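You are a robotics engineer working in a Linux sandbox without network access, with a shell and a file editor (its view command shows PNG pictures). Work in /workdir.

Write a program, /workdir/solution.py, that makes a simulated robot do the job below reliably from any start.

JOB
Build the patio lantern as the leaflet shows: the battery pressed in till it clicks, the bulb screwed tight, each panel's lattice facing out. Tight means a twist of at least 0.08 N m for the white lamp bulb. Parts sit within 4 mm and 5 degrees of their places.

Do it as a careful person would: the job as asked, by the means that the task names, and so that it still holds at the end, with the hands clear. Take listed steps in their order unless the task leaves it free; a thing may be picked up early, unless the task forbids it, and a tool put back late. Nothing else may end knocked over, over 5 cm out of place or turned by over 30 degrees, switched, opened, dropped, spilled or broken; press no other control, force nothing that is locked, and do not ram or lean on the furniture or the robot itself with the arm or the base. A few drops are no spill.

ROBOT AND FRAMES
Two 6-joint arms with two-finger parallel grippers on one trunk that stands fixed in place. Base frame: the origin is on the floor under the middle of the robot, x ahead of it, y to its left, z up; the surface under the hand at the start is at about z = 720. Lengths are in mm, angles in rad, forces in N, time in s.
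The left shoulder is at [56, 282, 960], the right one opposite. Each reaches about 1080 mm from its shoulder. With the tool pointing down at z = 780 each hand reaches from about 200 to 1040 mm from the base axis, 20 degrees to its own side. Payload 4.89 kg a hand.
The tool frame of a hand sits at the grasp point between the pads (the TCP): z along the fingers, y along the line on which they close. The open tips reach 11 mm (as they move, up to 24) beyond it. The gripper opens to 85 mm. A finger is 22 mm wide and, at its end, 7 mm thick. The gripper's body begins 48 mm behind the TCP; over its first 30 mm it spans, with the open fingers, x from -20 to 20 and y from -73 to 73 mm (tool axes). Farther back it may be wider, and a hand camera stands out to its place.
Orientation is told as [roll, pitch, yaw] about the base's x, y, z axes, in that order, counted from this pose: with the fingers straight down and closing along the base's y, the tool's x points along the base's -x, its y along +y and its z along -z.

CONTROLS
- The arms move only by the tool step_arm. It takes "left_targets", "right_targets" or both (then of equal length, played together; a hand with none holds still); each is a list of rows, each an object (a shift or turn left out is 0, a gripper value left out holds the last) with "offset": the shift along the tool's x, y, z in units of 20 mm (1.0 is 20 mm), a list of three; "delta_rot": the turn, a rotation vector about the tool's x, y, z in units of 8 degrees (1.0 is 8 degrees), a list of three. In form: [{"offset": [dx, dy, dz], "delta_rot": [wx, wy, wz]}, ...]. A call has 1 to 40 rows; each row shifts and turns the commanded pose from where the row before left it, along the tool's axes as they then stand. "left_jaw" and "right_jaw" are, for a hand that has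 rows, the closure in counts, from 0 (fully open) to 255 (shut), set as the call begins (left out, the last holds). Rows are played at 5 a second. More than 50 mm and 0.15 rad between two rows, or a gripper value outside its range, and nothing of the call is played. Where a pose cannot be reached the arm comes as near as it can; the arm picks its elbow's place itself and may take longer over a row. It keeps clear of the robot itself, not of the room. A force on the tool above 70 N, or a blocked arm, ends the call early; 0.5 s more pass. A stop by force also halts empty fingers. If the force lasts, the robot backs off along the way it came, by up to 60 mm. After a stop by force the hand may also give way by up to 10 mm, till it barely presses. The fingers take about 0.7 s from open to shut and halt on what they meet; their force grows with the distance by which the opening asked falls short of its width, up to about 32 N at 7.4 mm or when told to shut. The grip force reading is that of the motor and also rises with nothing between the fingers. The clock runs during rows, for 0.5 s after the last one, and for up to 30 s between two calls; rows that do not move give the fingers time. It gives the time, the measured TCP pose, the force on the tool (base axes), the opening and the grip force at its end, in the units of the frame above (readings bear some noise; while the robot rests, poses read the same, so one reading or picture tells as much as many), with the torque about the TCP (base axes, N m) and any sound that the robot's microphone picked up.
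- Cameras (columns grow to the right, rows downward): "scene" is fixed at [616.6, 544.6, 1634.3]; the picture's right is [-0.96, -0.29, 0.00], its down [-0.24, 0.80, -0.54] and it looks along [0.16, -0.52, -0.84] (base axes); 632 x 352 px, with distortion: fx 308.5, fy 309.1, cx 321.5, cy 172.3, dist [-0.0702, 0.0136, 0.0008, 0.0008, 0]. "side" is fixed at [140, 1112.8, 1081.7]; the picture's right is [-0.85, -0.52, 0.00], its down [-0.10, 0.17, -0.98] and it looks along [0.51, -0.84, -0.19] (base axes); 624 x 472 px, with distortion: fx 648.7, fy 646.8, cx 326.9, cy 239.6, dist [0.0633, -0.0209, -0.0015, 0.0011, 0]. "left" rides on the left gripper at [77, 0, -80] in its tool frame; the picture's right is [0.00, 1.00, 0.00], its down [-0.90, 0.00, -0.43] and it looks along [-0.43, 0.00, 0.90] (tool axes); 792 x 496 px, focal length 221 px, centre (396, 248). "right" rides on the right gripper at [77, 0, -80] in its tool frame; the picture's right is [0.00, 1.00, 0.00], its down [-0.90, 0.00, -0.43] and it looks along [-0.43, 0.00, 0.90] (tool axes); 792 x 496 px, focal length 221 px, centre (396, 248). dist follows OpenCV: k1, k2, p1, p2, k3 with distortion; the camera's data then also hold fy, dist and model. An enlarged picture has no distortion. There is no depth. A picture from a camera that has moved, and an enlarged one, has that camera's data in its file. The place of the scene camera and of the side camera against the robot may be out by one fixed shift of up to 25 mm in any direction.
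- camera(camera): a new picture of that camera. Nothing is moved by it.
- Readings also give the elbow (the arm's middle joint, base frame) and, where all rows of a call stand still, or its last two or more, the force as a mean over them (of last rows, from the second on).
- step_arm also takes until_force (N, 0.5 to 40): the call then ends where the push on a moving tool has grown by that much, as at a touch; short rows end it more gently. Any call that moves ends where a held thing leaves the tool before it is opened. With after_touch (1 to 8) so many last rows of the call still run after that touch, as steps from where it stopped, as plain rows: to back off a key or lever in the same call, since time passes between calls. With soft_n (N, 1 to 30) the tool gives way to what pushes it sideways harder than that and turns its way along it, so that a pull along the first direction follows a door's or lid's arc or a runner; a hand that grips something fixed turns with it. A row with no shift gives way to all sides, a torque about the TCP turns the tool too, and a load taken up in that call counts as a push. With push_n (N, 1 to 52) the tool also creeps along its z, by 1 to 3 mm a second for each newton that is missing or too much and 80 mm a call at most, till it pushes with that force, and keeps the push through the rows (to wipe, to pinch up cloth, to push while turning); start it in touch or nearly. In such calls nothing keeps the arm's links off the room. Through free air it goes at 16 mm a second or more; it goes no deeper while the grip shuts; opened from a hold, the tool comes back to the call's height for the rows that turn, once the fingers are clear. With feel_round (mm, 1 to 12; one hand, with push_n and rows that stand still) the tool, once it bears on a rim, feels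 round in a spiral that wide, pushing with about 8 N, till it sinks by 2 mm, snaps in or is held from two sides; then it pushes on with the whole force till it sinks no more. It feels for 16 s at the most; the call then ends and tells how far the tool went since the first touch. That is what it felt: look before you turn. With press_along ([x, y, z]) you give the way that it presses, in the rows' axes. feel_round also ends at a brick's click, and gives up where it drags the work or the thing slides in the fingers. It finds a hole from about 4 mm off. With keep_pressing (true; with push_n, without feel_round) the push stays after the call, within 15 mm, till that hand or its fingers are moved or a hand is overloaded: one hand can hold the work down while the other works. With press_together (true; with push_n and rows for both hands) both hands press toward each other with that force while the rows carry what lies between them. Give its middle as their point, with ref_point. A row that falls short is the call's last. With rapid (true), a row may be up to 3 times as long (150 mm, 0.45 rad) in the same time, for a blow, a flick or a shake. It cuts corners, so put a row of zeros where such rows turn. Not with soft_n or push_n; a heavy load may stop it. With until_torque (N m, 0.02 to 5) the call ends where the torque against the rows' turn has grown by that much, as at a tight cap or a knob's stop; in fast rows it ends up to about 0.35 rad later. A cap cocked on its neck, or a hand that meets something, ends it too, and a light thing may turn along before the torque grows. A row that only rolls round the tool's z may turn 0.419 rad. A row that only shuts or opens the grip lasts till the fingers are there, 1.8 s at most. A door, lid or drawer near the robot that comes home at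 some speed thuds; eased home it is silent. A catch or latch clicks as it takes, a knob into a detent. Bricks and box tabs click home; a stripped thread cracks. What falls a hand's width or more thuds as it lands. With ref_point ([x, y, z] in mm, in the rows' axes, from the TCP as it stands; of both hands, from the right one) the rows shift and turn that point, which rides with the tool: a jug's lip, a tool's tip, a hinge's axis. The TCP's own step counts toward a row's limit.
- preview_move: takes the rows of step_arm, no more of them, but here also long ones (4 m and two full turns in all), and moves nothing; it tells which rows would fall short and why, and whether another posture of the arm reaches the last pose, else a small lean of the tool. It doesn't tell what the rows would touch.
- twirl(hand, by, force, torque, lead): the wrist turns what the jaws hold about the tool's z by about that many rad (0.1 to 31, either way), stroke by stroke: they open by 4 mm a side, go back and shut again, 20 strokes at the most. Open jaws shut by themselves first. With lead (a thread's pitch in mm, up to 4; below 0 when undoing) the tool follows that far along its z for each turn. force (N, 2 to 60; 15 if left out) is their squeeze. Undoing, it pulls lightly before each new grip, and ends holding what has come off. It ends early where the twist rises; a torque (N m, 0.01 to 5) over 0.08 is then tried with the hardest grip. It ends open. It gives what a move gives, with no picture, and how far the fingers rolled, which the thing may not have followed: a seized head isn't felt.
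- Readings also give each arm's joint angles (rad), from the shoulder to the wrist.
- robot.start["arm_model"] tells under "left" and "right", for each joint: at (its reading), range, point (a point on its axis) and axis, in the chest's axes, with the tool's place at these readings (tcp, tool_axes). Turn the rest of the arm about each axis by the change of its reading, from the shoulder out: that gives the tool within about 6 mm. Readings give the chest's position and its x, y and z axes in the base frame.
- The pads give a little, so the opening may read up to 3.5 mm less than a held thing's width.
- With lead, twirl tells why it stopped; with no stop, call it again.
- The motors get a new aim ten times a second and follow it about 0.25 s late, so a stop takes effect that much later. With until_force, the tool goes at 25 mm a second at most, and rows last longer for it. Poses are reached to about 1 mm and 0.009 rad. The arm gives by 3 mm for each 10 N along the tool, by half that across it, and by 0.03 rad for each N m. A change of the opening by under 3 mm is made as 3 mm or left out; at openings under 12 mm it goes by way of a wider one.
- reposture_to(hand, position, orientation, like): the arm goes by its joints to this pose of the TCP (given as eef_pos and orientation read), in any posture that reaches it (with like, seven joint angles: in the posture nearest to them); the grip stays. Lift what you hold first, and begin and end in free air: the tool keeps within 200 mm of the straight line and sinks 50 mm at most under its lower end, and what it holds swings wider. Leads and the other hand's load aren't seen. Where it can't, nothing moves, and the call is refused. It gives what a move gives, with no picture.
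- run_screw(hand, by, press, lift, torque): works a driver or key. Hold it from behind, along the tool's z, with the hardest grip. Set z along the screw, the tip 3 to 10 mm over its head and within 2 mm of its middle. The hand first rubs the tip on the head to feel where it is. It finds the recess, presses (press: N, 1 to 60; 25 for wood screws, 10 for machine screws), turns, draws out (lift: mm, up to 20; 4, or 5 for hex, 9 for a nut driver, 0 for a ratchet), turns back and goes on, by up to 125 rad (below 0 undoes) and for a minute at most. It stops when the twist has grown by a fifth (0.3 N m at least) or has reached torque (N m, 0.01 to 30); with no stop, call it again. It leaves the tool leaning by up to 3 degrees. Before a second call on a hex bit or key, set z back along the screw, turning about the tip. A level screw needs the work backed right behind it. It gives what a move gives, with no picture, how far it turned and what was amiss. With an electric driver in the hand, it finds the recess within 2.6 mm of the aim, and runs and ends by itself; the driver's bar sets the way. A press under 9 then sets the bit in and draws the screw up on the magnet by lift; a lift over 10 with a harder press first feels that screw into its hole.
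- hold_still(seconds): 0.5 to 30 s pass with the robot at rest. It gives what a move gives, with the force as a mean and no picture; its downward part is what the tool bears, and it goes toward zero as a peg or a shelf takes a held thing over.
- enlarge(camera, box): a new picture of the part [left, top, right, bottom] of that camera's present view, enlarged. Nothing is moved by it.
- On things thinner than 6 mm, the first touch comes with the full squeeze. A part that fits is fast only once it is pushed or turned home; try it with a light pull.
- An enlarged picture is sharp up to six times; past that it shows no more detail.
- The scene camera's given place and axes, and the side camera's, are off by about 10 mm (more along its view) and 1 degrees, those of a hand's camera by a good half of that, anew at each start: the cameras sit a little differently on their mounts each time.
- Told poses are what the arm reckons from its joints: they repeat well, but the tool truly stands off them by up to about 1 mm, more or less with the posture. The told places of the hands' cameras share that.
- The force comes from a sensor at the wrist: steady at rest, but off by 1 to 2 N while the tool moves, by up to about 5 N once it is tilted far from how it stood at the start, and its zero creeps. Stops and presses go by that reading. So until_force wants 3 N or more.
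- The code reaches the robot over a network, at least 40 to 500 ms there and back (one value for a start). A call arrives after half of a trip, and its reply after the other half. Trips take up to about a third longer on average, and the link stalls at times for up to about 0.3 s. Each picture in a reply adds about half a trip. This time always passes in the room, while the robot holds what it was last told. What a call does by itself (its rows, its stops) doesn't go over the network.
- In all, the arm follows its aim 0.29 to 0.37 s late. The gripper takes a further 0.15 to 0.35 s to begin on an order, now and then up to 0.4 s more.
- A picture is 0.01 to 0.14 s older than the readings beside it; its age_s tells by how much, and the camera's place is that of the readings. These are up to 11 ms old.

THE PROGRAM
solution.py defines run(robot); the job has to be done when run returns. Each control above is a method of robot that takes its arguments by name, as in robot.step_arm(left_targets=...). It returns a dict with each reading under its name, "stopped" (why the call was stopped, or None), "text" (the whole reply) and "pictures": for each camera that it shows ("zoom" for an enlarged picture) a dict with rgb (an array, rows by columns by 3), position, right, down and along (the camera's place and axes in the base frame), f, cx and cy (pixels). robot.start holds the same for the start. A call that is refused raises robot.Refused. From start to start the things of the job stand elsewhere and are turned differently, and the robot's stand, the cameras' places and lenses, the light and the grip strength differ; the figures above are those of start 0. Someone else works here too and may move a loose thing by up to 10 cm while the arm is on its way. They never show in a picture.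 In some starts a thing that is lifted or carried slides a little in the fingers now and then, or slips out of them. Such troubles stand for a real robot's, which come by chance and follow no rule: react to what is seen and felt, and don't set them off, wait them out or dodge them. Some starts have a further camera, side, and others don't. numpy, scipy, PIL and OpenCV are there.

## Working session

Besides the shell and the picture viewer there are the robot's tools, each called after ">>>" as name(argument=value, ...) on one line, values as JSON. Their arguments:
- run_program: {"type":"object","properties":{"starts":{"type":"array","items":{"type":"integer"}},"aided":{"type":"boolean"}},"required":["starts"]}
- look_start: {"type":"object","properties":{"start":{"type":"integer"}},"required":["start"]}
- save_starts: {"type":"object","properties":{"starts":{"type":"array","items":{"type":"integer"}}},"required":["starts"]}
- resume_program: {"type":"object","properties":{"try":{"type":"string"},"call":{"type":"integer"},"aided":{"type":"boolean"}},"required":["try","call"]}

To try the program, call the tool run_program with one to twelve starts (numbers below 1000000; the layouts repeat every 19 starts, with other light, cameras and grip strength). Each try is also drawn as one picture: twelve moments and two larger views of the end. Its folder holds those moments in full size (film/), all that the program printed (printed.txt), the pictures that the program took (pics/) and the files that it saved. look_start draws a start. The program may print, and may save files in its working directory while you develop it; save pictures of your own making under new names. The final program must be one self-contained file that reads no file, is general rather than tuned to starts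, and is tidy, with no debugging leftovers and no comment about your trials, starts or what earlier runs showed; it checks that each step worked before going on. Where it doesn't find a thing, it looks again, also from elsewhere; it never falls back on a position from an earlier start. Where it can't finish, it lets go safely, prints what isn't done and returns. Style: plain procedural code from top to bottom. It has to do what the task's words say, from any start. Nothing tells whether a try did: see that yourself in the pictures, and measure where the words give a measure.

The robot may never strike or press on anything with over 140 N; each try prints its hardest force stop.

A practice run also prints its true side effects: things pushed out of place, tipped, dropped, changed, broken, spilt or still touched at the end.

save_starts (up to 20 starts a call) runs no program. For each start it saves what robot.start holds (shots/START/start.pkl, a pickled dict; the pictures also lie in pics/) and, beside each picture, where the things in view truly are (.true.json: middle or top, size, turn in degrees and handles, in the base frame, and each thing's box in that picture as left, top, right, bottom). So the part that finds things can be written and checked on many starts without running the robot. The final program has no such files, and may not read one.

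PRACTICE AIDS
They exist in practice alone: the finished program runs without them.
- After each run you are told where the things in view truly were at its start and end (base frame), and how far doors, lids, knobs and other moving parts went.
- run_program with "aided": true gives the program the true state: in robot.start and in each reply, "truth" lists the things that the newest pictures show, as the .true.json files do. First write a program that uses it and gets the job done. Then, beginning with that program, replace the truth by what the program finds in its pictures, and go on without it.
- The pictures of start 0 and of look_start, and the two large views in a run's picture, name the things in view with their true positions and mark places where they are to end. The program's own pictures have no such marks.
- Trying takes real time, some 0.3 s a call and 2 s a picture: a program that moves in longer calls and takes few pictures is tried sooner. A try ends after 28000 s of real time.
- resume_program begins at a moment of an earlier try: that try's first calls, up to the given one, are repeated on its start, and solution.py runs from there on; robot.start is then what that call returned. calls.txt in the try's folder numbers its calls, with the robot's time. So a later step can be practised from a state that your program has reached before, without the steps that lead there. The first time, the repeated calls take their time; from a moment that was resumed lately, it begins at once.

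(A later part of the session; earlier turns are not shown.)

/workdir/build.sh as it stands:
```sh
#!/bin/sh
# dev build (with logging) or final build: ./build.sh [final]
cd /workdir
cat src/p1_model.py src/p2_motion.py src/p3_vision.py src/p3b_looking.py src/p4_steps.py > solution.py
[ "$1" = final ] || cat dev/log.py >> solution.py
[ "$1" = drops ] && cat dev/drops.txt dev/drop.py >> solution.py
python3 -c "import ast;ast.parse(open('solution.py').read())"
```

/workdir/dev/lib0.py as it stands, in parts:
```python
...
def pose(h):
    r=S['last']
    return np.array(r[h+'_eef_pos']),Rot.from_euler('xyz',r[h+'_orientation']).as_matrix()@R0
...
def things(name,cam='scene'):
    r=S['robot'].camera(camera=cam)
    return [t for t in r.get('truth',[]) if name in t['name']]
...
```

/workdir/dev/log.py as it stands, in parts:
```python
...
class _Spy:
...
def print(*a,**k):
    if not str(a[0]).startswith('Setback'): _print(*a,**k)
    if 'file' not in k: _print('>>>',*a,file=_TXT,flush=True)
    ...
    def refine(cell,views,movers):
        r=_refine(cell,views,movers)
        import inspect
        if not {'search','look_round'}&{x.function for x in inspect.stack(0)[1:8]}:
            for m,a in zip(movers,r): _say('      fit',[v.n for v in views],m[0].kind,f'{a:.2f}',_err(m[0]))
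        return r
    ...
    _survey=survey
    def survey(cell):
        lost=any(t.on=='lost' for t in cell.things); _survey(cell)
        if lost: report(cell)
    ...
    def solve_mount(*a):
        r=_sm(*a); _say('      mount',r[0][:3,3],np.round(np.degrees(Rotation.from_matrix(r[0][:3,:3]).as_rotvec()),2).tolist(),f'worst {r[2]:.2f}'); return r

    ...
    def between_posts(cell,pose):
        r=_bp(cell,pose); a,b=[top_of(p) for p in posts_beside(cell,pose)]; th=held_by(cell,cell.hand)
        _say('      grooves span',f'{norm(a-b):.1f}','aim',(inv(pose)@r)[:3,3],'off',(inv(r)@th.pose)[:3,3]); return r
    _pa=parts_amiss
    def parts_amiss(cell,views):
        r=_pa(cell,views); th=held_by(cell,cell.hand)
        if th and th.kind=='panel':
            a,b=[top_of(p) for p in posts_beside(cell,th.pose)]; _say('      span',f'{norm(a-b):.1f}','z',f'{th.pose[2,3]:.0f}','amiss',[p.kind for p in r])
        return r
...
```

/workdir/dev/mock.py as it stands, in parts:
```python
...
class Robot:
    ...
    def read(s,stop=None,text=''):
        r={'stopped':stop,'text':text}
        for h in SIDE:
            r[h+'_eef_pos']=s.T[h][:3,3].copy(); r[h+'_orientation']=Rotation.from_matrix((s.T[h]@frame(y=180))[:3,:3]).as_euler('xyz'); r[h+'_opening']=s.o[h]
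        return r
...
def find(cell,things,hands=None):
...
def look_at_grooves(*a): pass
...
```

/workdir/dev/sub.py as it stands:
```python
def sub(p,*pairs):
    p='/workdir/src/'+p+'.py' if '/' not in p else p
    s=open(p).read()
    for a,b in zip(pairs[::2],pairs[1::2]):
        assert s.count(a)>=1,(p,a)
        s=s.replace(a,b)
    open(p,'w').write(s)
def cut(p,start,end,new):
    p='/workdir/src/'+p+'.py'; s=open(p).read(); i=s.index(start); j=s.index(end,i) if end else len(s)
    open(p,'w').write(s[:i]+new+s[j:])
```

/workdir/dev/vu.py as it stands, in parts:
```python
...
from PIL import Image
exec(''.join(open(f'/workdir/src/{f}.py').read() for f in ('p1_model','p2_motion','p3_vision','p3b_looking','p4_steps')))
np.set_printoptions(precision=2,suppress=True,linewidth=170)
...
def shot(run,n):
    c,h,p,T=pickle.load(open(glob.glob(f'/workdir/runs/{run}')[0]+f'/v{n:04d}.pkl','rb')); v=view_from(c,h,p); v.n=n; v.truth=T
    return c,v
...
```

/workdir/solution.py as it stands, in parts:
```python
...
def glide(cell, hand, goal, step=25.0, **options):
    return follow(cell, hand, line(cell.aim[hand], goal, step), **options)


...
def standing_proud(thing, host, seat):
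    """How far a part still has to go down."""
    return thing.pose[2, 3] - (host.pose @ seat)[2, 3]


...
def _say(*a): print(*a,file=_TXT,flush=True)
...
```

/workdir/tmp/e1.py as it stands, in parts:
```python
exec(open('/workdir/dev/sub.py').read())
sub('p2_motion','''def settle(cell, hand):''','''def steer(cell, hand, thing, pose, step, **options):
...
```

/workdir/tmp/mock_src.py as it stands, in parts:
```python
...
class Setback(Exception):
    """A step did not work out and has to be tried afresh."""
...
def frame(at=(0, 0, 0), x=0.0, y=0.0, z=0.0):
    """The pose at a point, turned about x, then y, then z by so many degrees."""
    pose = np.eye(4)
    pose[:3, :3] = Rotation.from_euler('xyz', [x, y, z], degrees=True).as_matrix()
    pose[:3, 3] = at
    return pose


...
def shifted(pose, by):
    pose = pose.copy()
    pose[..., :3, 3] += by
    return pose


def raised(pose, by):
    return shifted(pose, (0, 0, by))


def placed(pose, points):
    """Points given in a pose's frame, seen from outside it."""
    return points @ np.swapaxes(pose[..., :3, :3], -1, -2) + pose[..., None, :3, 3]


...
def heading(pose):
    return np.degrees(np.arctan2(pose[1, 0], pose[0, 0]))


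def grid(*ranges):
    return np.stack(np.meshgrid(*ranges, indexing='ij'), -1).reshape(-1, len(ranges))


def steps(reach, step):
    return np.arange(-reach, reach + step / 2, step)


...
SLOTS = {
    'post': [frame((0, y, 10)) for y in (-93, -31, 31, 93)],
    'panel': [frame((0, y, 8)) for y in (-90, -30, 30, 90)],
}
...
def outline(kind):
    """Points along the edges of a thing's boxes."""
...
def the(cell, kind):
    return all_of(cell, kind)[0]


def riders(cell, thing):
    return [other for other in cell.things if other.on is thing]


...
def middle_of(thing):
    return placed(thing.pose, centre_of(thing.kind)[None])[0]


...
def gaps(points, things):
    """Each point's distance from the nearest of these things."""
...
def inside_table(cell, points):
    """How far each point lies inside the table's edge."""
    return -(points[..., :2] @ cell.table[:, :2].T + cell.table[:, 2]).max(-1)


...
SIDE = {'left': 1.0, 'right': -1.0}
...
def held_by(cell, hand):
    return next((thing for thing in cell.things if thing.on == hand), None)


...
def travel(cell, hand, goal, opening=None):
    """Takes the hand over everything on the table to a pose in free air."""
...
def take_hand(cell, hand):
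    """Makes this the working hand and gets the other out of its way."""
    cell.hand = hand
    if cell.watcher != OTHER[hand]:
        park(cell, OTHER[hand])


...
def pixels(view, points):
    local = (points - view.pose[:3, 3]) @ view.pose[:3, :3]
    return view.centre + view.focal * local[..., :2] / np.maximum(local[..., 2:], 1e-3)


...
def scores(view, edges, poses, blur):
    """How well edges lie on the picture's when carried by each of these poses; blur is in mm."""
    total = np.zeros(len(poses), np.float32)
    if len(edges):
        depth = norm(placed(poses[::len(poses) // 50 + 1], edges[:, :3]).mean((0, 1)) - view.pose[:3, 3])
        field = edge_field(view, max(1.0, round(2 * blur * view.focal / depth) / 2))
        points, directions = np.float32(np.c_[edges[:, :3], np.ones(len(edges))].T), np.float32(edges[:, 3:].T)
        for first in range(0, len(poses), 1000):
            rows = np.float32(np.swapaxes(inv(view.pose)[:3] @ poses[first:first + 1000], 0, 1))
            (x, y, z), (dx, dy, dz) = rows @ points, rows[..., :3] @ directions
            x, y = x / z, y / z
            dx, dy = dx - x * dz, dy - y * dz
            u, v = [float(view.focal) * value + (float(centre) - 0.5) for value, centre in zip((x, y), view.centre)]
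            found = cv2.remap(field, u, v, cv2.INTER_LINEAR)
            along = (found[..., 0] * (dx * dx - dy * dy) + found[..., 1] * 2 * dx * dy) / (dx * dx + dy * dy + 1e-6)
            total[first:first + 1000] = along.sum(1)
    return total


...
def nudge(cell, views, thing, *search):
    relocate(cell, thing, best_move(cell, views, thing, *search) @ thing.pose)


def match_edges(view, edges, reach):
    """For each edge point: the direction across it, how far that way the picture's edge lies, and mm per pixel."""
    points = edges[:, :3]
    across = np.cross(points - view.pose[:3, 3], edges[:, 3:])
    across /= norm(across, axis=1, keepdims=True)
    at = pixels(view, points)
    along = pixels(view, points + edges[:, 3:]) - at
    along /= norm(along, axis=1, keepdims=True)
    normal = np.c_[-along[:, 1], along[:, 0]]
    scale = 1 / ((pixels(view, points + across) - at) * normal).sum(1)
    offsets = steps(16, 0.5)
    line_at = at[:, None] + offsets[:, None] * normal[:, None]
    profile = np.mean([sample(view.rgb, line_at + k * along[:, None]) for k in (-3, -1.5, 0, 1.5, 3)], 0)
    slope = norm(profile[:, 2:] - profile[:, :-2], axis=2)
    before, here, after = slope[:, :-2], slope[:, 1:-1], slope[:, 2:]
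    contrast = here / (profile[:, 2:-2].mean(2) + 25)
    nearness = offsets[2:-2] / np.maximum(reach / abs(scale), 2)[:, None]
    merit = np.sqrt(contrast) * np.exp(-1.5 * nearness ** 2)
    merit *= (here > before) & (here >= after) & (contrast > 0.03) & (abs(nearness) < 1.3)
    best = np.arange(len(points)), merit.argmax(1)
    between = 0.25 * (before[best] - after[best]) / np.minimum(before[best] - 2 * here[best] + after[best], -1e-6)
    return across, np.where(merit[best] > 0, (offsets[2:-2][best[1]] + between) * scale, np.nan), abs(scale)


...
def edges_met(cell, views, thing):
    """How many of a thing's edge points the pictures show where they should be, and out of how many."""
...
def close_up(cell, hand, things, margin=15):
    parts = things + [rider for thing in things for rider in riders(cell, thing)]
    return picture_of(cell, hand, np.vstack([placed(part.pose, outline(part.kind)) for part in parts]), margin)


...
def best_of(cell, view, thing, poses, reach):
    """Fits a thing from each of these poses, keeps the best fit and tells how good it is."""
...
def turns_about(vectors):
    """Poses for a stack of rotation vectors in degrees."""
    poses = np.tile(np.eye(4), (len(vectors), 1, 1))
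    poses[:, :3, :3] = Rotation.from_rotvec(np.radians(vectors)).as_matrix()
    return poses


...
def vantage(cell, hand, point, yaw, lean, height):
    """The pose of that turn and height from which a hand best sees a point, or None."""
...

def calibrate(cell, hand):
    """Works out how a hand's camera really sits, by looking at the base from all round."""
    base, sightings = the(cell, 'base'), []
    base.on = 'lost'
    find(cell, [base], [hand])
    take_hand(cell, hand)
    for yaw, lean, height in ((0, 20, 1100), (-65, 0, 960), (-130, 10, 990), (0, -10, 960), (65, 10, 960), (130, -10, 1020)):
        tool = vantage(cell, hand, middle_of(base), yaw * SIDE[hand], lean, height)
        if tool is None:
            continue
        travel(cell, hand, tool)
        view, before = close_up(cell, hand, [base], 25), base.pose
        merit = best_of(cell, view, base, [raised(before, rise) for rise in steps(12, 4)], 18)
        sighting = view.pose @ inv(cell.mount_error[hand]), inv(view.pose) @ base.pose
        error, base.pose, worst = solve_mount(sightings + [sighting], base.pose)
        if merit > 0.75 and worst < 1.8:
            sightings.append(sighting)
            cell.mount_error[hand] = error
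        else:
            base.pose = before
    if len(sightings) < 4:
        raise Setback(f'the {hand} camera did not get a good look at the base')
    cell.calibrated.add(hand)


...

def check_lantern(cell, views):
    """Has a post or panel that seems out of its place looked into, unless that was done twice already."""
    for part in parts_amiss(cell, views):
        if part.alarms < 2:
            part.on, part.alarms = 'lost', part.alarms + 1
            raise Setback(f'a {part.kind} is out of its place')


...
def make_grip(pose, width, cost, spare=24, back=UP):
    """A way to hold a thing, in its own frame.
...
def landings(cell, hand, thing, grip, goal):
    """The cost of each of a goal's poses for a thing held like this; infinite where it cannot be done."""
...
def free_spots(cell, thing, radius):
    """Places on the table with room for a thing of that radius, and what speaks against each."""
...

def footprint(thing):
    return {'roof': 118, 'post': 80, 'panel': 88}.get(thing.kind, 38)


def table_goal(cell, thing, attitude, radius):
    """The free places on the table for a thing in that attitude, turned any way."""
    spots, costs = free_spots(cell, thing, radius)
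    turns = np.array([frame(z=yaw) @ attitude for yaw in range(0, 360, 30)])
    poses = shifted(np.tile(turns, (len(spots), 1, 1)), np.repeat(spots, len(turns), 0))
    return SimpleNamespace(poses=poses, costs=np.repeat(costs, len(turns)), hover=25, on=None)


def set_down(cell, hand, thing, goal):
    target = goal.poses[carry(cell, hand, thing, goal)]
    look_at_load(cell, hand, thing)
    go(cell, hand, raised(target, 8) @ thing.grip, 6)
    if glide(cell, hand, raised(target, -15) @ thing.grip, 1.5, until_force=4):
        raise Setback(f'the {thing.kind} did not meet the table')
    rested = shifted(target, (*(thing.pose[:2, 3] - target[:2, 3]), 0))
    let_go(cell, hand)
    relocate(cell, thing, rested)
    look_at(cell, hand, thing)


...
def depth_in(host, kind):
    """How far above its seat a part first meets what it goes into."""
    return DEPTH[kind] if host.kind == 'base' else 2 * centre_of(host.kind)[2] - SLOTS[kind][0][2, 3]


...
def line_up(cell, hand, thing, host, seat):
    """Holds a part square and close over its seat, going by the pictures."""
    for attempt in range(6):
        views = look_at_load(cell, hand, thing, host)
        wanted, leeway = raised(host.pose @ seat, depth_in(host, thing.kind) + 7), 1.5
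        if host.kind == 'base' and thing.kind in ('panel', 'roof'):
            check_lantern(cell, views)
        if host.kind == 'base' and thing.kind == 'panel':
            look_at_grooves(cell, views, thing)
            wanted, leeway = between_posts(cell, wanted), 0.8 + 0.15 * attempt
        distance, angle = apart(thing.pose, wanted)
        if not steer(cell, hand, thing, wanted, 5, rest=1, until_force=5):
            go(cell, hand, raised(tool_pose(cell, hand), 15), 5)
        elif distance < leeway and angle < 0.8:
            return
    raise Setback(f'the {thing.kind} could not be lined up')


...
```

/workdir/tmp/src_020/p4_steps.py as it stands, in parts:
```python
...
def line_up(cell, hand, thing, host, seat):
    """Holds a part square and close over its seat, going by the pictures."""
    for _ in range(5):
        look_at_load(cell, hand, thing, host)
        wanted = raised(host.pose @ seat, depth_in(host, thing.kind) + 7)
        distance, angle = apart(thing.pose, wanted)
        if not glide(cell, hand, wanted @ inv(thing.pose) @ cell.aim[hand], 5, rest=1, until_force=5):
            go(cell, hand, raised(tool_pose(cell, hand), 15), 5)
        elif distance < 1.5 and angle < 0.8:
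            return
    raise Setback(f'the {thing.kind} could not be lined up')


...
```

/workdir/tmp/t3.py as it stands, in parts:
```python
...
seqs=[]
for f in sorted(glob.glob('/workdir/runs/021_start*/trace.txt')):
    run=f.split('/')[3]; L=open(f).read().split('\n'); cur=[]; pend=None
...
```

View /workdir/tmp/m.png

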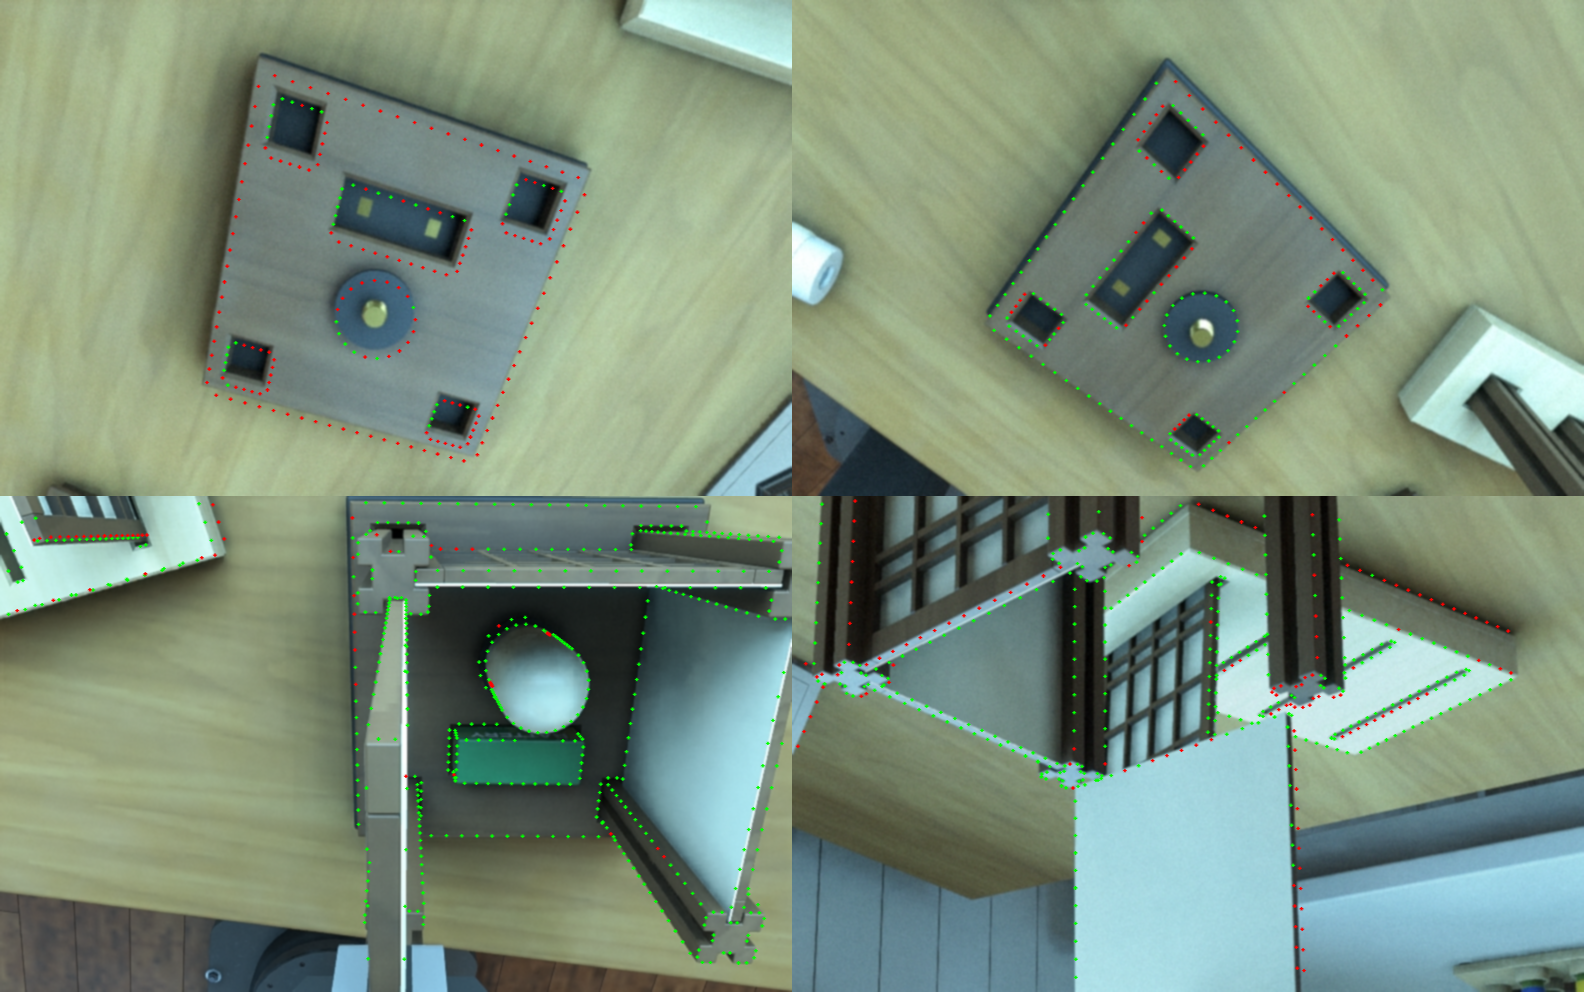

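```bash
cd /workdir && cat > tmp/e2.py <<'EOF'
exec(open('/workdir/dev/sub.py').read())
cut('p3b_looking','def parts_amiss','def check_lantern','''def fit_fitted(cell, views, part):
    """Fits a post or panel of the lantern by itself, trying whether a post leans if it is not seen as noted."""
    fits, noted = [], part.pose
    for leans in (0, 6)[:1 + (part.kind == 'post')]:
        part.pose = noted
        nudge(cell, views, part, noted, turns_about(grid(steps(leans, 0.5), steps(leans, 0.5), [0])), np.zeros((1, 3)))
        merit = refine(cell, views, [(part, part.pose, (0.8, 0.8, 0.3, 0.4, 0.4, 1))])[0]
        if merit > 0.65 and not leans:
            return merit
        fits.append((merit - 0.1 * bool(leans), merit, part.pose))
    _, merit, part.pose = max(fits, key=lambda fit: fit[0])
    return merit


def parts_amiss(cell, views):
    """The posts and panels of the lantern that are seen to lean, or not to be there."""
    parts = [part for part in riders(cell, the(cell, 'base')) if part.kind in SLOTS and edges_met(cell, views, part)[1] > 45]
    return [part for part in parts if fit_fitted(cell, views, part) < 0.45 or part.pose[2, 2] < np.cos(np.radians(3.5))]


''')
sub('p4_steps','''        if host.kind == 'base' and thing.kind in ('panel', 'roof'):
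            check_lantern(cell, views)
        if host.kind == 'base' and thing.kind == 'panel':
            look_at_grooves(cell, views, thing)
            wanted, leeway = between_posts(cell, wanted), 0.8 + 0.15 * attempt
''','''        if (thing.kind, host.kind) == ('panel', 'base'):
            check_lantern(cell, views)
            look_at_grooves(cell, views, thing)
            wanted = between_posts(cell, wanted)
''','''        wanted, leeway = raised(host.pose @ seat, depth_in(host, thing.kind) + 7), 1.5
''','''        wanted = raised(host.pose @ seat, depth_in(host, thing.kind) + 7)
''','elif distance < leeway and angle < 0.8:','elif distance < 1.4 + 0.15 * attempt and angle < 0.8 + 0.05 * attempt:')
cut('p3b_looking','def calibrate','def survey','''def agreeing(sightings, base_pose):
    """As many of some sightings as bear each other out."""
    while solve_mount(sightings, base_pose)[2] > 1.8:
        fewer = [sightings[:i] + sightings[i + 1:] for i in range(len(sightings))]
        sightings = min(fewer, key=lambda some: solve_mount(some, base_pose)[2])
    return sightings


def calibrate(cell, hand):
    """Works out how a hand's camera really sits, by looking at the base from all round."""
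    base, sightings, kept = the(cell, 'base'), [], []
    base.on = 'lost'
    find(cell, [base], [hand])
    take_hand(cell, hand)
    for yaw, lean, height in ((0, 20, 1100), (-65, 0, 960), (-130, 10, 990), (0, -10, 960), (65, 10, 960), (130, -10, 1020)):
        tool = vantage(cell, hand, middle_of(base), (yaw + 12 * cell.setbacks) * SIDE[hand], lean, height)
        if tool is None:
            continue
        travel(cell, hand, tool)
        view, before = close_up(cell, hand, [base], 25), base.pose
        if best_of(cell, view, base, [raised(before, rise) for rise in steps(12, 4)], 18) > 0.75:
            sightings.append((view.pose @ inv(cell.mount_error[hand]), inv(view.pose) @ base.pose))
            kept = agreeing(sightings, base.pose)
            cell.mount_error[hand], base.pose, _ = solve_mount(kept, base.pose)
        else:
            base.pose = before
    if len(kept) < 4:
        raise Setback(f'the {hand} camera did not get a good look at the base')
    cell.calibrated.add(hand)


''')
sub('p3_vision','            x, y = x / z, y / z\n','            x, y = x / np.maximum(z, 1), y / np.maximum(z, 1)\n',
 '''    scale = 1 / ((pixels(view, points + across) - at) * normal).sum(1)''','''    scale = 1 / (((pixels(view, points + across) - at) * normal).sum(1) + 1e-9)''')
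EOF
python3 tmp/e2.py; cat > tmp/t4.py <<'EOF'
exec(open('/workdir/dev/vu.py').read())
c,v=shot('021_start26',438); roof=held_by(c,v.hand)
for r in (118,100,83):
    s,k=free_spots(c,roof,r); print(r,len(s),s[:6,:2].tolist())
g=table_goal(c,roof,frame(),118); L=landings(c,v.hand,roof,make_grip(roof.grip,24,0),g); print(np.isfinite(L).sum(),v.hand)
for t in c.things[:7]: print(t.kind,t.pose[:3,3])
E=c.table; print(E)
EOF
python3 tmp/t4.py
```

```text
118 1 [[880.0, 540.0]]
100 7 [[640.0, -450.0], [640.0, -420.0], [640.0, -390.0], [670.0, -450.0], [640.0, 540.0], [670.0, 540.0]]
83 33 [[610.0, -210.0], [610.0, -240.0], [610.0, -270.0], [610.0, -300.0], [610.0, -330.0], [640.0, -450.0]]
0 right
base [675.57  37.78 720.82]
leaflet [923.72  43.75 720.15]
panel holder [749.48 303.75 720.52]
post holder [ 794.35 -221.86  719.56]
roof [676.42  38.8  912.17]
battery [707.63  38.94 734.63]
bulb [663.79  37.3  756.89]
[[   -0.05     1.    -649.84]
 [   -1.      -0.     510.24]
 [   -0.01    -1.    -567.11]
 [    0.98     0.2  -1266.81]
 [    0.01     1.    -685.93]
 [    0.87     0.49 -1295.21]
 [    0.71    -0.71 -1257.24]
 [    0.18    -0.98  -773.68]
 [    1.      -0.   -1218.  ]
 [    1.       0.02 -1211.19]]
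```

```bash
cd /workdir && cat > tmp/e3.py <<'EOF'
exec(open('/workdir/dev/sub.py').read())
cut('p4_steps','def footprint','def set_down','''def footprint(thing):
    return {'roof': 75, 'post': 80, 'panel': 88}.get(thing.kind, 38)


def table_goal(cell, thing, attitude, radius):
    """The free places on the table for a thing in that attitude, turned any way."""
    spots, costs = free_spots(cell, thing, radius)
    turns = np.array([frame(z=yaw) @ attitude for yaw in range(0, 360, 30)])
    poses = shifted(np.tile(turns, (len(spots), 1, 1)), np.repeat(spots, len(turns), 0))
    rims = placed(poses, outline(thing.kind))
    gap = gaps(rims, [other for other in cell.things if other is not thing] + cell.reserved).min(1, initial=1000)
    costs = np.repeat(costs, len(turns)) + np.maximum(45 - gap, 0) + np.maximum(15 - inside_table(cell, rims).min(1), 0)
    return SimpleNamespace(poses=poses[gap > 14], costs=costs[gap > 14], hover=25, on=None)


''')
EOF
python3 tmp/e3.py; cat >> tmp/t4.py <<'EOF'
import time; t=time.time(); g=table_goal(c,roof,frame(),footprint(roof)); L=landings(c,v.hand,roof,make_grip(roof.grip,24,0),g); print(np.isfinite(L).sum(),time.time()-t,[(g.poses[i][:2,3],round(heading(g.poses[i])),round(L[i])) for i in np.argsort(L)[:4]])
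EOF
python3 tmp/t4.py | tail -1; ./build.sh; (OMP_NUM_THREADS=1 timeout 560 python3 dev/mock.py none 'range(19)' &  OMP_NUM_THREADS=1 timeout 560 python3 dev/mock.py move:base 'range(38)'; wait)
```

```text
378 0.11058974266052246 [(array([ 610., -210.]), 90, 27), (array([ 610., -240.]), 90, 28), (array([ 610., -270.]), 90, 28), (array([ 610., -300.]), 90, 28)]
none 19 of 19
move:base 38 of 38
```

```bash
cd /workdir && cat dev/drops.txt dev/drop.py; cat > dev/wedge.py <<'EOF'

# ======== dev: a deliberate misalignment on the first try of each panel
_rdg=run_down_grooves; _DONE=set(); _RNG=np.random.default_rng()
def run_down_grooves(cell,hand,panel,base,seat):
    off=0
    if panel.number not in _DONE:
        _DONE.add(panel.number); off=_RNG.choice([-1,1])*_RNG.uniform(2,4.2)
        glide(cell,hand,shifted(cell.aim[hand],off*panel.pose[:3,0]),5,rest=1)
    r=_rdg(cell,hand,panel,base,seat); _say(f'WEDGE off {off:.1f} result {r} proud {standing_proud(panel,base,seat):.0f}'); return r
EOF
./build.sh; cat dev/wedge.py >> solution.py; python3 - <<'EOF'
exec(open('/workdir/dev/sub.py').read())
EOF
rm -rf runs/00[1-9]_* runs/01[0-6]_*; du -sh runs
```

```text
_DROPS={13:{'panel':[35,45,35,45]},14:{'panel':[45,30,60,40]},15:{'panel':[60,40,45,50]},16:{'panel':[50,60,30,40]},17:{'panel':[100,0,90,0]},18:{'panel':[.5,0,.3,0]},7:{'panel':[0,.6,0,1]},
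0:{'battery':[0,50],'bulb':[50,0,50],'post':[40,60,100,.5],'roof':[60]},19+1:{'battery':[100,0,.5],'bulb':[0,50],'post':[60,45,0,1],'roof':[.4]},19+2:{'battery':[0,1],'bulb':[0,100],'post':[50,.4,80,0],'roof':[1]},
19+3:{'bulb':[0,1],'post':[70,50,.7,35]},19+4:{'battery':[.5],'bulb':[.5],'post':[100,0,60,60]}}

# ======== dev: rehearsed drops
import os, re as _re
_START=int(_re.search(r'start(\d+)',os.getcwd())[1]); _PLAN=dict(_DROPS.get(_START,{})); _PICKS={}; _ARMED=[None]; _rng=np.random.default_rng(_START)
_close_on=close_on
def close_on(cell,hand,thing,grip):
    _close_on(cell,hand,thing,grip)
    key=thing.kind if thing.kind not in SLOTS else thing.number
    _PICKS[key]=_PICKS.get(key,0)+1; _ARMED[0]=None; todo=_PLAN.get(thing.kind,[])
    if todo and (thing.kind not in SLOTS or _PICKS[key]==1):
        when=todo.pop(0)
        if when: _ARMED[0]=(thing,when,cell.aim[hand][:3,3].copy())
_follow=follow
def follow(cell,hand,path,opening=None,rest=0,**o):
    a=_ARMED[0]
    if a and held_by(cell,hand) is a[0]:
        thing,when,at=a; rise=path[:,2,3]-at[2]; far=norm(path[:,:2,3]-at[:2],axis=1); k=None
        if when>1 and rise[-1]>=when and rise[0]<when:
            k=int(np.argmax(rise>=when)); t=(when-rise[k-1])/(rise[k]-rise[k-1]); path=np.vstack([path[:k],shifted(path[k],(t-1)*(path[k,:3,3]-path[k-1,:3,3]))[None]])
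        elif when<=1 and abs(far[-1]-far[0])>60:
            k=max(1,int(round(when*(len(path)-1)))); path=path[:k+1]
        if k:
            _ARMED[0]=None; _follow(cell,hand,path); _say('>>> DROP',thing.kind,when)
            cell.robot.step_arm(**{hand+'_targets':[STILL]*3,hand+'_jaw':int(255*(1-min(thing.width+9,85)/85))})
            return play(cell,hand,[STILL]*4,0)
    return _follow(cell,hand,path,opening,rest,**o)
15G	runs
```

>>> run_program(starts=[36,37,38,39,40,41,42,43], aided=true)

```text
start 36: the program ran to its end; ended at 1032 s after 422 calls; force stops 0; side effects: none; picture: runs/022_start36/film.png
truly, at the start (base frame, mm): lantern base middle [845.0, -20.0, 743.0], turned -6.0 degrees; grooved post middle [891.0, -185.0, 808.0], turned -70.0 degrees; grooved post middle [913.0, -243.0, 808.0], turned -70.0 degrees; grooved post middle [934.0, -301.0, 808.0], turned -70.0 degrees; grooved post middle [956.0, -360.0, 808.0], turned -70.0 degrees; lattice panel middle [878.0, 394.0, 797.0], turned -15.0 degrees; lattice panel middle [863.0, 336.0, 797.0], turned -15.0 degrees; lattice panel middle [847.0, 278.0, 797.0], turned -15.0 degrees; lattice panel middle [831.0, 221.0, 797.0], turned -15.0 degrees; lantern roof middle [704.0, -333.0, 748.0], turned 24.0 degrees; green battery pack middle [623.0, 161.0, 731.0], turned 1.0 degrees; white lamp bulb middle [631.0, 57.0, 738.0], turned 129.0 degrees; panel holder middle [856.0, 311.0, 734.0], turned -15.0 degrees
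truly, at the end (base frame, mm): lantern base middle [763.0, 52.0, 743.0], turned -2.0 degrees; grooved post middle [703.0, -4.0, 812.0], turned -92.0 degrees; grooved post middle [707.0, 112.0, 812.0], turned -2.0 degrees; grooved post middle [819.0, -8.0, 812.0], turned -2.0 degrees; grooved post middle [823.0, 109.0, 812.0], turned -92.0 degrees; lattice panel middle [821.0, 51.0, 819.0], turned 88.0 degrees; lattice panel middle [765.0, 110.0, 819.0], turned 178.0 degrees; lattice panel middle [761.0, -6.0, 819.0], turned -2.0 degrees; lattice panel middle [705.0, 55.0, 819.0], turned -92.0 degrees; lantern roof middle [763.0, 52.0, 907.0], turned -2.0 degrees; green battery pack middle [762.0, 20.0, 752.0], turned 177.0 degrees; white lamp bulb middle [763.0, 64.0, 793.0], turned 90.0 degrees
The lantern is built.

start 37: the program ran to its end; ended at 865 s after 417 calls; force stops 0; side effects: none; picture: runs/022_start37/film.png
truly, at the start (base frame, mm): lantern base middle [790.0, 2.0, 743.0], turned -155.0 degrees; grooved post middle [852.0, -229.0, 808.0], turned -64.0 degrees; grooved post middle [879.0, -284.0, 808.0], turned -64.0 degrees; grooved post middle [906.0, -340.0, 808.0], turned -64.0 degrees; grooved post middle [933.0, -396.0, 808.0], turned -64.0 degrees; lattice panel middle [834.0, 370.0, 797.0], turned 11.0 degrees; lattice panel middle [846.0, 311.0, 797.0], turned 11.0 degrees; lattice panel middle [857.0, 252.0, 797.0], turned 11.0 degrees; lattice panel middle [868.0, 193.0, 797.0], turned 11.0 degrees; lantern roof middle [683.0, -308.0, 748.0], turned -109.0 degrees; green battery pack middle [621.0, 231.0, 731.0], turned 156.0 degrees; white lamp bulb middle [622.0, 18.0, 738.0], turned -150.0 degrees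; panel holder middle [851.0, 286.0, 734.0], turned 11.0 degrees; post holder middle [893.0, -312.0, 737.0], turned 26.0 degrees; leaflet middle [1067.0, 84.0, 853.0], turned -86.0 degrees
truly, at the end (base frame, mm): lantern base middle [790.0, 2.0, 743.0], turned -156.0 degrees; grooved post middle [714.0, 32.0, 812.0], turned -66.0 degrees; grooved post middle [761.0, -74.0, 812.0], turned 23.0 degrees; grooved post middle [819.0, 79.0, 812.0], turned 24.0 degrees; grooved post middle [867.0, -27.0, 812.0], turned 24.0 degrees; lattice panel middle [843.0, 26.0, 819.0], turned 114.0 degrees; lattice panel middle [813.0, -51.0, 819.0], turned 25.0 degrees; lattice panel middle [767.0, 56.0, 819.0], turned -156.0 degrees; lattice panel middle [738.0, -20.0, 819.0], turned -66.0 degrees; lantern roof middle [790.0, 2.0, 907.0], turned -66.0 degrees; green battery pack middle [777.0, 31.0, 752.0], turned -157.0 degrees; white lamp bulb middle [795.0, -9.0, 793.0], turned -7.0 degrees
The lantern is built.

start 38: the program ran to its end; ended at 991 s after 495 calls; force stops 0; side effects: none; picture: runs/022_start38/film.png
truly, at the start (base frame, mm): lantern base middle [859.0, 39.0, 743.0], turned -154.0 degrees; grooved post middle [924.0, -146.0, 808.0], turned -98.0 degrees; grooved post middle [915.0, -208.0, 808.0], turned -98.0 degrees; grooved post middle [906.0, -269.0, 808.0], turned -98.0 degrees; grooved post middle [897.0, -330.0, 808.0], turned -98.0 degrees; lattice panel middle [929.0, 429.0, 797.0], turned -21.0 degrees; lattice panel middle [908.0, 373.0, 797.0], turned -21.0 degrees; lattice panel middle [886.0, 316.0, 797.0], turned -21.0 degrees; lattice panel middle [865.0, 260.0, 797.0], turned -21.0 degrees; lantern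 roof middle [689.0, -293.0, 748.0], turned 5.0 degrees; green battery pack middle [652.0, 397.0, 731.0], turned 61.0 degrees; white lamp bulb middle [627.0, 47.0, 738.0], turned -59.0 degrees; post holder middle [910.0, -238.0, 737.0], turned -8.0 degrees
truly, at the end (base frame, mm): lantern base middle [771.0, 53.0, 743.0], turned -157.0 degrees; grooved post middle [695.0, 85.0, 812.0], turned -67.0 degrees; grooved post middle [739.0, -23.0, 812.0], turned -158.0 degrees; grooved post middle [803.0, 129.0, 812.0], turned -158.0 degrees; grooved post middle [847.0, 21.0, 812.0], turned -157.0 degrees; lattice panel middle [824.0, 76.0, 819.0], turned 112.0 degrees; lattice panel middle [792.0, -2.0, 819.0], turned 22.0 degrees; lattice panel middle [749.0, 108.0, 819.0], turned -158.0 degrees; lattice panel middle [717.0, 30.0, 819.0], turned -67.0 degrees; lantern roof middle [771.0, 53.0, 907.0], turned 22.0 degrees; green battery pack middle [758.0, 83.0, 752.0], turned 22.0 degrees; white lamp bulb middle [775.0, 42.0, 793.0], turned 4.0 degrees
The lantern is built.

start 39: the program ran to its end; ended at 895 s after 421 calls; force stops 0; side effects: none; picture: runs/022_start39/film.png
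truly, at the start (base frame, mm): lantern base middle [711.0, 26.0, 743.0], turned 26.0 degrees; grooved post middle [888.0, -105.0, 808.0], turned -85.0 degrees; grooved post middle [894.0, -166.0, 808.0], turned -85.0 degrees; grooved post middle [899.0, -228.0, 808.0], turned -85.0 degrees; grooved post middle [905.0, -290.0, 808.0], turned -85.0 degrees; lattice panel middle [912.0, 309.0, 797.0], turned 0.0 degrees; lattice panel middle [912.0, 249.0, 797.0], turned 0.0 degrees; lattice panel middle [911.0, 189.0, 797.0], turned 0.0 degrees; lattice panel middle [911.0, 129.0, 797.0], turned 0.0 degrees; lantern roof middle [707.0, -349.0, 748.0], turned 106.0 degrees; green battery pack middle [661.0, 282.0, 731.0], turned -152.0 degrees; white lamp bulb middle [767.0, 482.0, 738.0], turned 110.0 degrees
truly, at the end (base frame, mm): lantern base middle [711.0, 26.0, 743.0], turned 25.0 degrees; grooved post middle [633.0, 54.0, 812.0], turned -65.0 degrees; grooved post middle [683.0, -52.0, 812.0], turned -155.0 degrees; grooved post middle [738.0, 104.0, 812.0], turned 25.0 degrees; grooved post middle [788.0, -2.0, 812.0], turned 26.0 degrees; lattice panel middle [763.0, 51.0, 819.0], turned 116.0 degrees; lattice panel middle [736.0, -27.0, 819.0], turned 26.0 degrees; lattice panel middle [686.0, 79.0, 819.0], turned -155.0 degrees; lattice panel middle [658.0, 0.0, 819.0], turned -65.0 degrees; lantern roof middle [711.0, 26.0, 907.0], turned 115.0 degrees; green battery pack middle [725.0, -3.0, 752.0], turned -155.0 degrees; white lamp bulb middle [706.0, 37.0, 793.0], turned 121.0 degrees
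The lantern is built.

start 40: the program ran to its end; ended at 1015 s after 448 calls; force stops 0; side effects: none; picture: runs/022_start40/film.png
truly, at the start (base frame, mm): lantern base middle [770.0, 17.0, 743.0], turned -91.0 degrees; grooved post middle [926.0, -168.0, 808.0], turned -83.0 degrees; grooved post middle [934.0, -230.0, 808.0], turned -83.0 degrees; grooved post middle [942.0, -291.0, 808.0], turned -83.0 degrees; grooved post middle [950.0, -353.0, 808.0], turned -83.0 degrees; lattice panel middle [908.0, 364.0, 797.0], turned -21.0 degrees; lattice panel middle [886.0, 308.0, 797.0], turned -21.0 degrees; lattice panel middle [864.0, 252.0, 797.0], turned -21.0 degrees; lattice panel middle [842.0, 196.0, 797.0], turned -21.0 degrees; lantern roof middle [742.0, -308.0, 748.0], turned -60.0 degrees; green battery pack middle [626.0, -42.0, 731.0], turned -123.0 degrees; white lamp bulb middle [928.0, 35.0, 738.0], turned -106.0 degrees; post holder middle [938.0, -261.0, 737.0], turned 7.0 degrees
truly, at the end (base frame, mm): lantern base middle [757.0, 31.0, 743.0], turned -95.0 degrees; grooved post middle [694.0, -22.0, 812.0], turned -94.0 degrees; grooved post middle [703.0, 94.0, 812.0], turned -95.0 degrees; grooved post middle [809.0, -32.0, 812.0], turned -3.0 degrees; grooved post middle [819.0, 84.0, 812.0], turned -94.0 degrees; lattice panel middle [815.0, 26.0, 819.0], turned 85.0 degrees; lattice panel middle [762.0, 89.0, 819.0], turned 175.0 degrees; lattice panel middle [751.0, -27.0, 819.0], turned -5.0 degrees; lattice panel middle [698.0, 36.0, 819.0], turned -95.0 degrees; lantern roof middle [756.0, 30.0, 907.0], turned -95.0 degrees; green battery pack middle [725.0, 33.0, 752.0], turned -95.0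 degrees; white lamp bulb middle [769.0, 30.0, 793.0], turned 41.0 degrees
The lantern is built.

start 41: the program ran to its end; ended at 1141 s after 480 calls; force stops 0; side effects: none; picture: runs/022_start41/film.png
truly, at the start (base frame, mm): lantern base middle [754.0, 47.0, 743.0], turned 86.0 degrees; grooved post middle [857.0, -158.0, 808.0], turned -81.0 degrees; grooved post middle [867.0, -220.0, 808.0], turned -81.0 degrees; grooved post middle [876.0, -281.0, 808.0], turned -81.0 degrees; grooved post middle [885.0, -342.0, 808.0], turned -81.0 degrees; lattice panel middle [880.0, 432.0, 797.0], turned -4.0 degrees; lattice panel middle [876.0, 372.0, 797.0], turned -4.0 degrees; lattice panel middle [872.0, 312.0, 797.0], turned -4.0 degrees; lattice panel middle [868.0, 252.0, 797.0], turned -4.0 degrees; lantern roof middle [675.0, -254.0, 748.0], turned -112.0 degrees; green battery pack middle [705.0, 482.0, 731.0], turned -21.0 degrees; white lamp bulb middle [745.0, 398.0, 738.0], turned -50.0 degrees; panel holder middle [874.0, 346.0, 734.0], turned -4.0 degrees; post holder middle [871.0, -250.0, 737.0], turned 9.0 degrees
truly, at the end (base frame, mm): lantern base middle [752.0, 35.0, 743.0], turned 90.0 degrees; grooved post middle [694.0, -23.0, 812.0], turned -90.0 degrees; grooved post middle [694.0, 94.0, 812.0], turned 0.0 degrees; grooved post middle [810.0, -23.0, 812.0], turned 0.0 degrees; grooved post middle [810.0, 93.0, 812.0], turned -1.0 degrees; lattice panel middle [810.0, 35.0, 819.0], turned 90.0 degrees; lattice panel middle [753.0, -23.0, 819.0], turned -1.0 degrees; lattice panel middle [752.0, 94.0, 819.0], turned 180.0 degrees; lattice panel middle [694.0, 36.0, 819.0], turned -90.0 degrees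; lantern roof middle [752.0, 35.0, 907.0], turned -90.0 degrees; green battery pack middle [784.0, 35.0, 752.0], turned 89.0 degrees; white lamp bulb middle [740.0, 35.0, 793.0], turned 113.0 degrees
The lantern is built.

start 42: the program ran to its end; ended at 942 s after 476 calls; force stops 0; side effects: none; picture: runs/022_start42/film.png
truly, at the start (base frame, mm): lantern base middle [738.0, -57.0, 743.0], turned -50.0 degrees; grooved post middle [854.0, -225.0, 808.0], turned -96.0 degrees; grooved post middle [847.0, -286.0, 808.0], turned -96.0 degrees; grooved post middle [840.0, -348.0, 808.0], turned -96.0 degrees; grooved post middle [833.0, -410.0, 808.0], turned -96.0 degrees; lattice panel middle [764.0, 353.0, 797.0], turned -22.0 degrees; lattice panel middle [741.0, 297.0, 797.0], turned -22.0 degrees; lattice panel middle [719.0, 242.0, 797.0], turned -22.0 degrees; lattice panel middle [696.0, 186.0, 797.0], turned -22.0 degrees; lantern roof middle [666.0, -390.0, 748.0], turned -28.0 degrees; green battery pack middle [561.0, 281.0, 731.0], turned -29.0 degrees; white lamp bulb middle [683.0, 104.0, 738.0], turned 72.0 degrees; post holder middle [843.0, -317.0, 737.0], turned -6.0 degrees; panel holder middle [731.0, 273.0, 734.0], turned -22.0 degrees
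truly, at the end (base frame, mm): lantern base middle [711.0, -30.0, 743.0], turned -50.0 degrees; grooved post middle [629.0, -23.0, 812.0], turned -50.0 degrees; grooved post middle [704.0, -112.0, 812.0], turned -139.0 degrees; grooved post middle [717.0, 52.0, 812.0], turned -140.0 degrees; grooved post middle [793.0, -36.0, 812.0], turned 40.0 degrees; lattice panel middle [755.0, 8.0, 819.0], turned 130.0 degrees; lattice panel middle [749.0, -74.0, 819.0], turned 40.0 degrees; lattice panel middle [673.0, 15.0, 819.0], turned -140.0 degrees; lattice panel middle [666.0, -67.0, 820.0], turned -50.0 degrees; lantern roof middle [710.0, -30.0, 907.0], turned 40.0 degrees; green battery pack middle [686.0, -51.0, 752.0], turned 130.0 degrees; white lamp bulb middle [720.0, -22.0, 793.0], turned 31.0 degrees
The lantern is built.

start 43: the program ran to its end; ended at 1090 s after 516 calls; force stops 0; side effects: none; picture: runs/022_start43/film.png
truly, at the start (base frame, mm): lantern base middle [679.0, -66.0, 743.0], turned -81.0 degrees; grooved post middle [893.0, -254.0, 808.0], turned -79.0 degrees; grooved post middle [905.0, -314.0, 808.0], turned -79.0 degrees; grooved post middle [917.0, -375.0, 808.0], turned -79.0 degrees; grooved post middle [929.0, -436.0, 808.0], turned -79.0 degrees; lattice panel middle [695.0, 296.0, 797.0], turned 23.0 degrees; lattice panel middle [719.0, 240.0, 797.0], turned 23.0 degrees; lattice panel middle [742.0, 185.0, 797.0], turned 23.0 degrees; lattice panel middle [765.0, 130.0, 797.0], turned 23.0 degrees; lantern roof middle [712.0, -454.0, 748.0], turned 81.0 degrees; green battery pack middle [935.0, 193.0, 731.0], turned 35.0 degrees; white lamp bulb middle [890.0, -135.0, 738.0], turned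 -132.0 degrees; panel holder middle [729.0, 216.0, 734.0], turned 23.0 degrees; post holder middle [911.0, -345.0, 737.0], turned 11.0 degrees
truly, at the end (base frame, mm): lantern base middle [679.0, -66.0, 743.0], turned -81.0 degrees; grooved post middle [613.0, -18.0, 812.0], turned -81.0 degrees; grooved post middle [631.0, -133.0, 812.0], turned 9.0 degrees; grooved post middle [728.0, 0.0, 812.0], turned 8.0 degrees; grooved post middle [746.0, -115.0, 812.0], turned 9.0 degrees; lattice panel middle [737.0, -58.0, 819.0], turned 99.0 degrees; lattice panel middle [687.0, -124.0, 819.0], turned -171.0 degrees; lattice panel middle [670.0, -9.0, 819.0], turned -171.0 degrees; lattice panel middle [621.0, -76.0, 819.0], turned -81.0 degrees; lantern roof middle [679.0, -67.0, 907.0], turned 99.0 degrees; green battery pack middle [648.0, -71.0, 752.0], turned -82.0 degrees; white lamp bulb middle [691.0, -65.0, 793.0], turned 95.0 degrees
The lantern is built.
```

```bash
cd /workdir; grep -E '>>>|WEDGE' runs/022_start*/trace.txt | cut -c10-120 | sed 's/\/trace.txt//' ; ls runs/022_start43 | grep -v pkl; ls runs/022_start43/film
```

```text
start36:>>> Setback: the base is not where it was.
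start36:WEDGE off 2.4 result True proud -0
start36:WEDGE off -2.2 result True proud 0
start36:WEDGE off -2.3 result True proud -0
start36:WEDGE off -3.2 result True proud 1
start36:>>> The lantern is built.
start37:WEDGE off -3.2 result False proud 140
start37:WEDGE off 0.0 result True proud -0
start37:WEDGE off -2.1 result True proud 0
start37:WEDGE off 3.5 result True proud -0
start37:WEDGE off 3.4 result True proud 1
start37:>>> The lantern is built.
start38:>>> Setback: the battery does not go in.
start38:WEDGE off -2.1 result True proud 1
start38:WEDGE off -3.2 result True proud 0
start38:WEDGE off -2.8 result True proud 0
start38:WEDGE off -4.1 result False proud 140
start38:WEDGE off 0.0 result True proud 0
start38:>>> The lantern is built.
start39:WEDGE off -3.5 result False proud 139
start39:WEDGE off 0.0 result True proud 1
start39:WEDGE off -2.8 result True proud -0
start39:WEDGE off 3.5 result True proud 0
start39:WEDGE off -2.8 result True proud -0
start39:>>> The lantern is built.
start40:WEDGE off 4.0 result False proud 140
start40:WEDGE off 0.0 result True proud -0
start40:WEDGE off 2.8 result True proud 0
start40:WEDGE off -3.6 result True proud -0
start40:WEDGE off -3.7 result True proud 0
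start40:>>> The lantern is built.
start41:WEDGE off 2.7 result True proud 0
start41:WEDGE off -3.6 result False proud 6
start41:WEDGE off 0.0 result True proud 1
start41:WEDGE off -2.0 result True proud -0
start41:WEDGE off -3.0 result False proud 140
start41:WEDGE off 0.0 result True proud -0
start41:>>> The lantern is built.
start42:WEDGE off -4.2 result False proud 140
start42:WEDGE off 0.0 result True proud -0
start42:WEDGE off -3.1 result True proud 0
start42:WEDGE off 3.0 result False proud 140
start42:WEDGE off 0.0 result True proud 0
start42:WEDGE off 4.1 result False proud 141
start42:WEDGE off 0.0 result True proud 1
start42:>>> The lantern is built.
start43:WEDGE off 2.1 result True proud 0
start43:>>> Setback: the panel slipped out of the fingers.
start43:>>> Setback: the panel slipped out of the fingers.
start43:WEDGE off 2.4 result True proud -0
start43:WEDGE off -4.0 result False proud 140
start43:WEDGE off 0.0 result True proud -0
start43:WEDGE off 2.6 result True proud 0
start43:>>> The lantern is built.
calls.txt
film
film.png
pics
printed.txt
solution.py
trace.txt
00_0s.png
01_26s.png
02_72s.png
03_100s.png
04_176s.png
05_224s.png
06_320s.png
07_407s.png
08_626s.png
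09_780s.png
10_1019s.png
11_1090s.png
```

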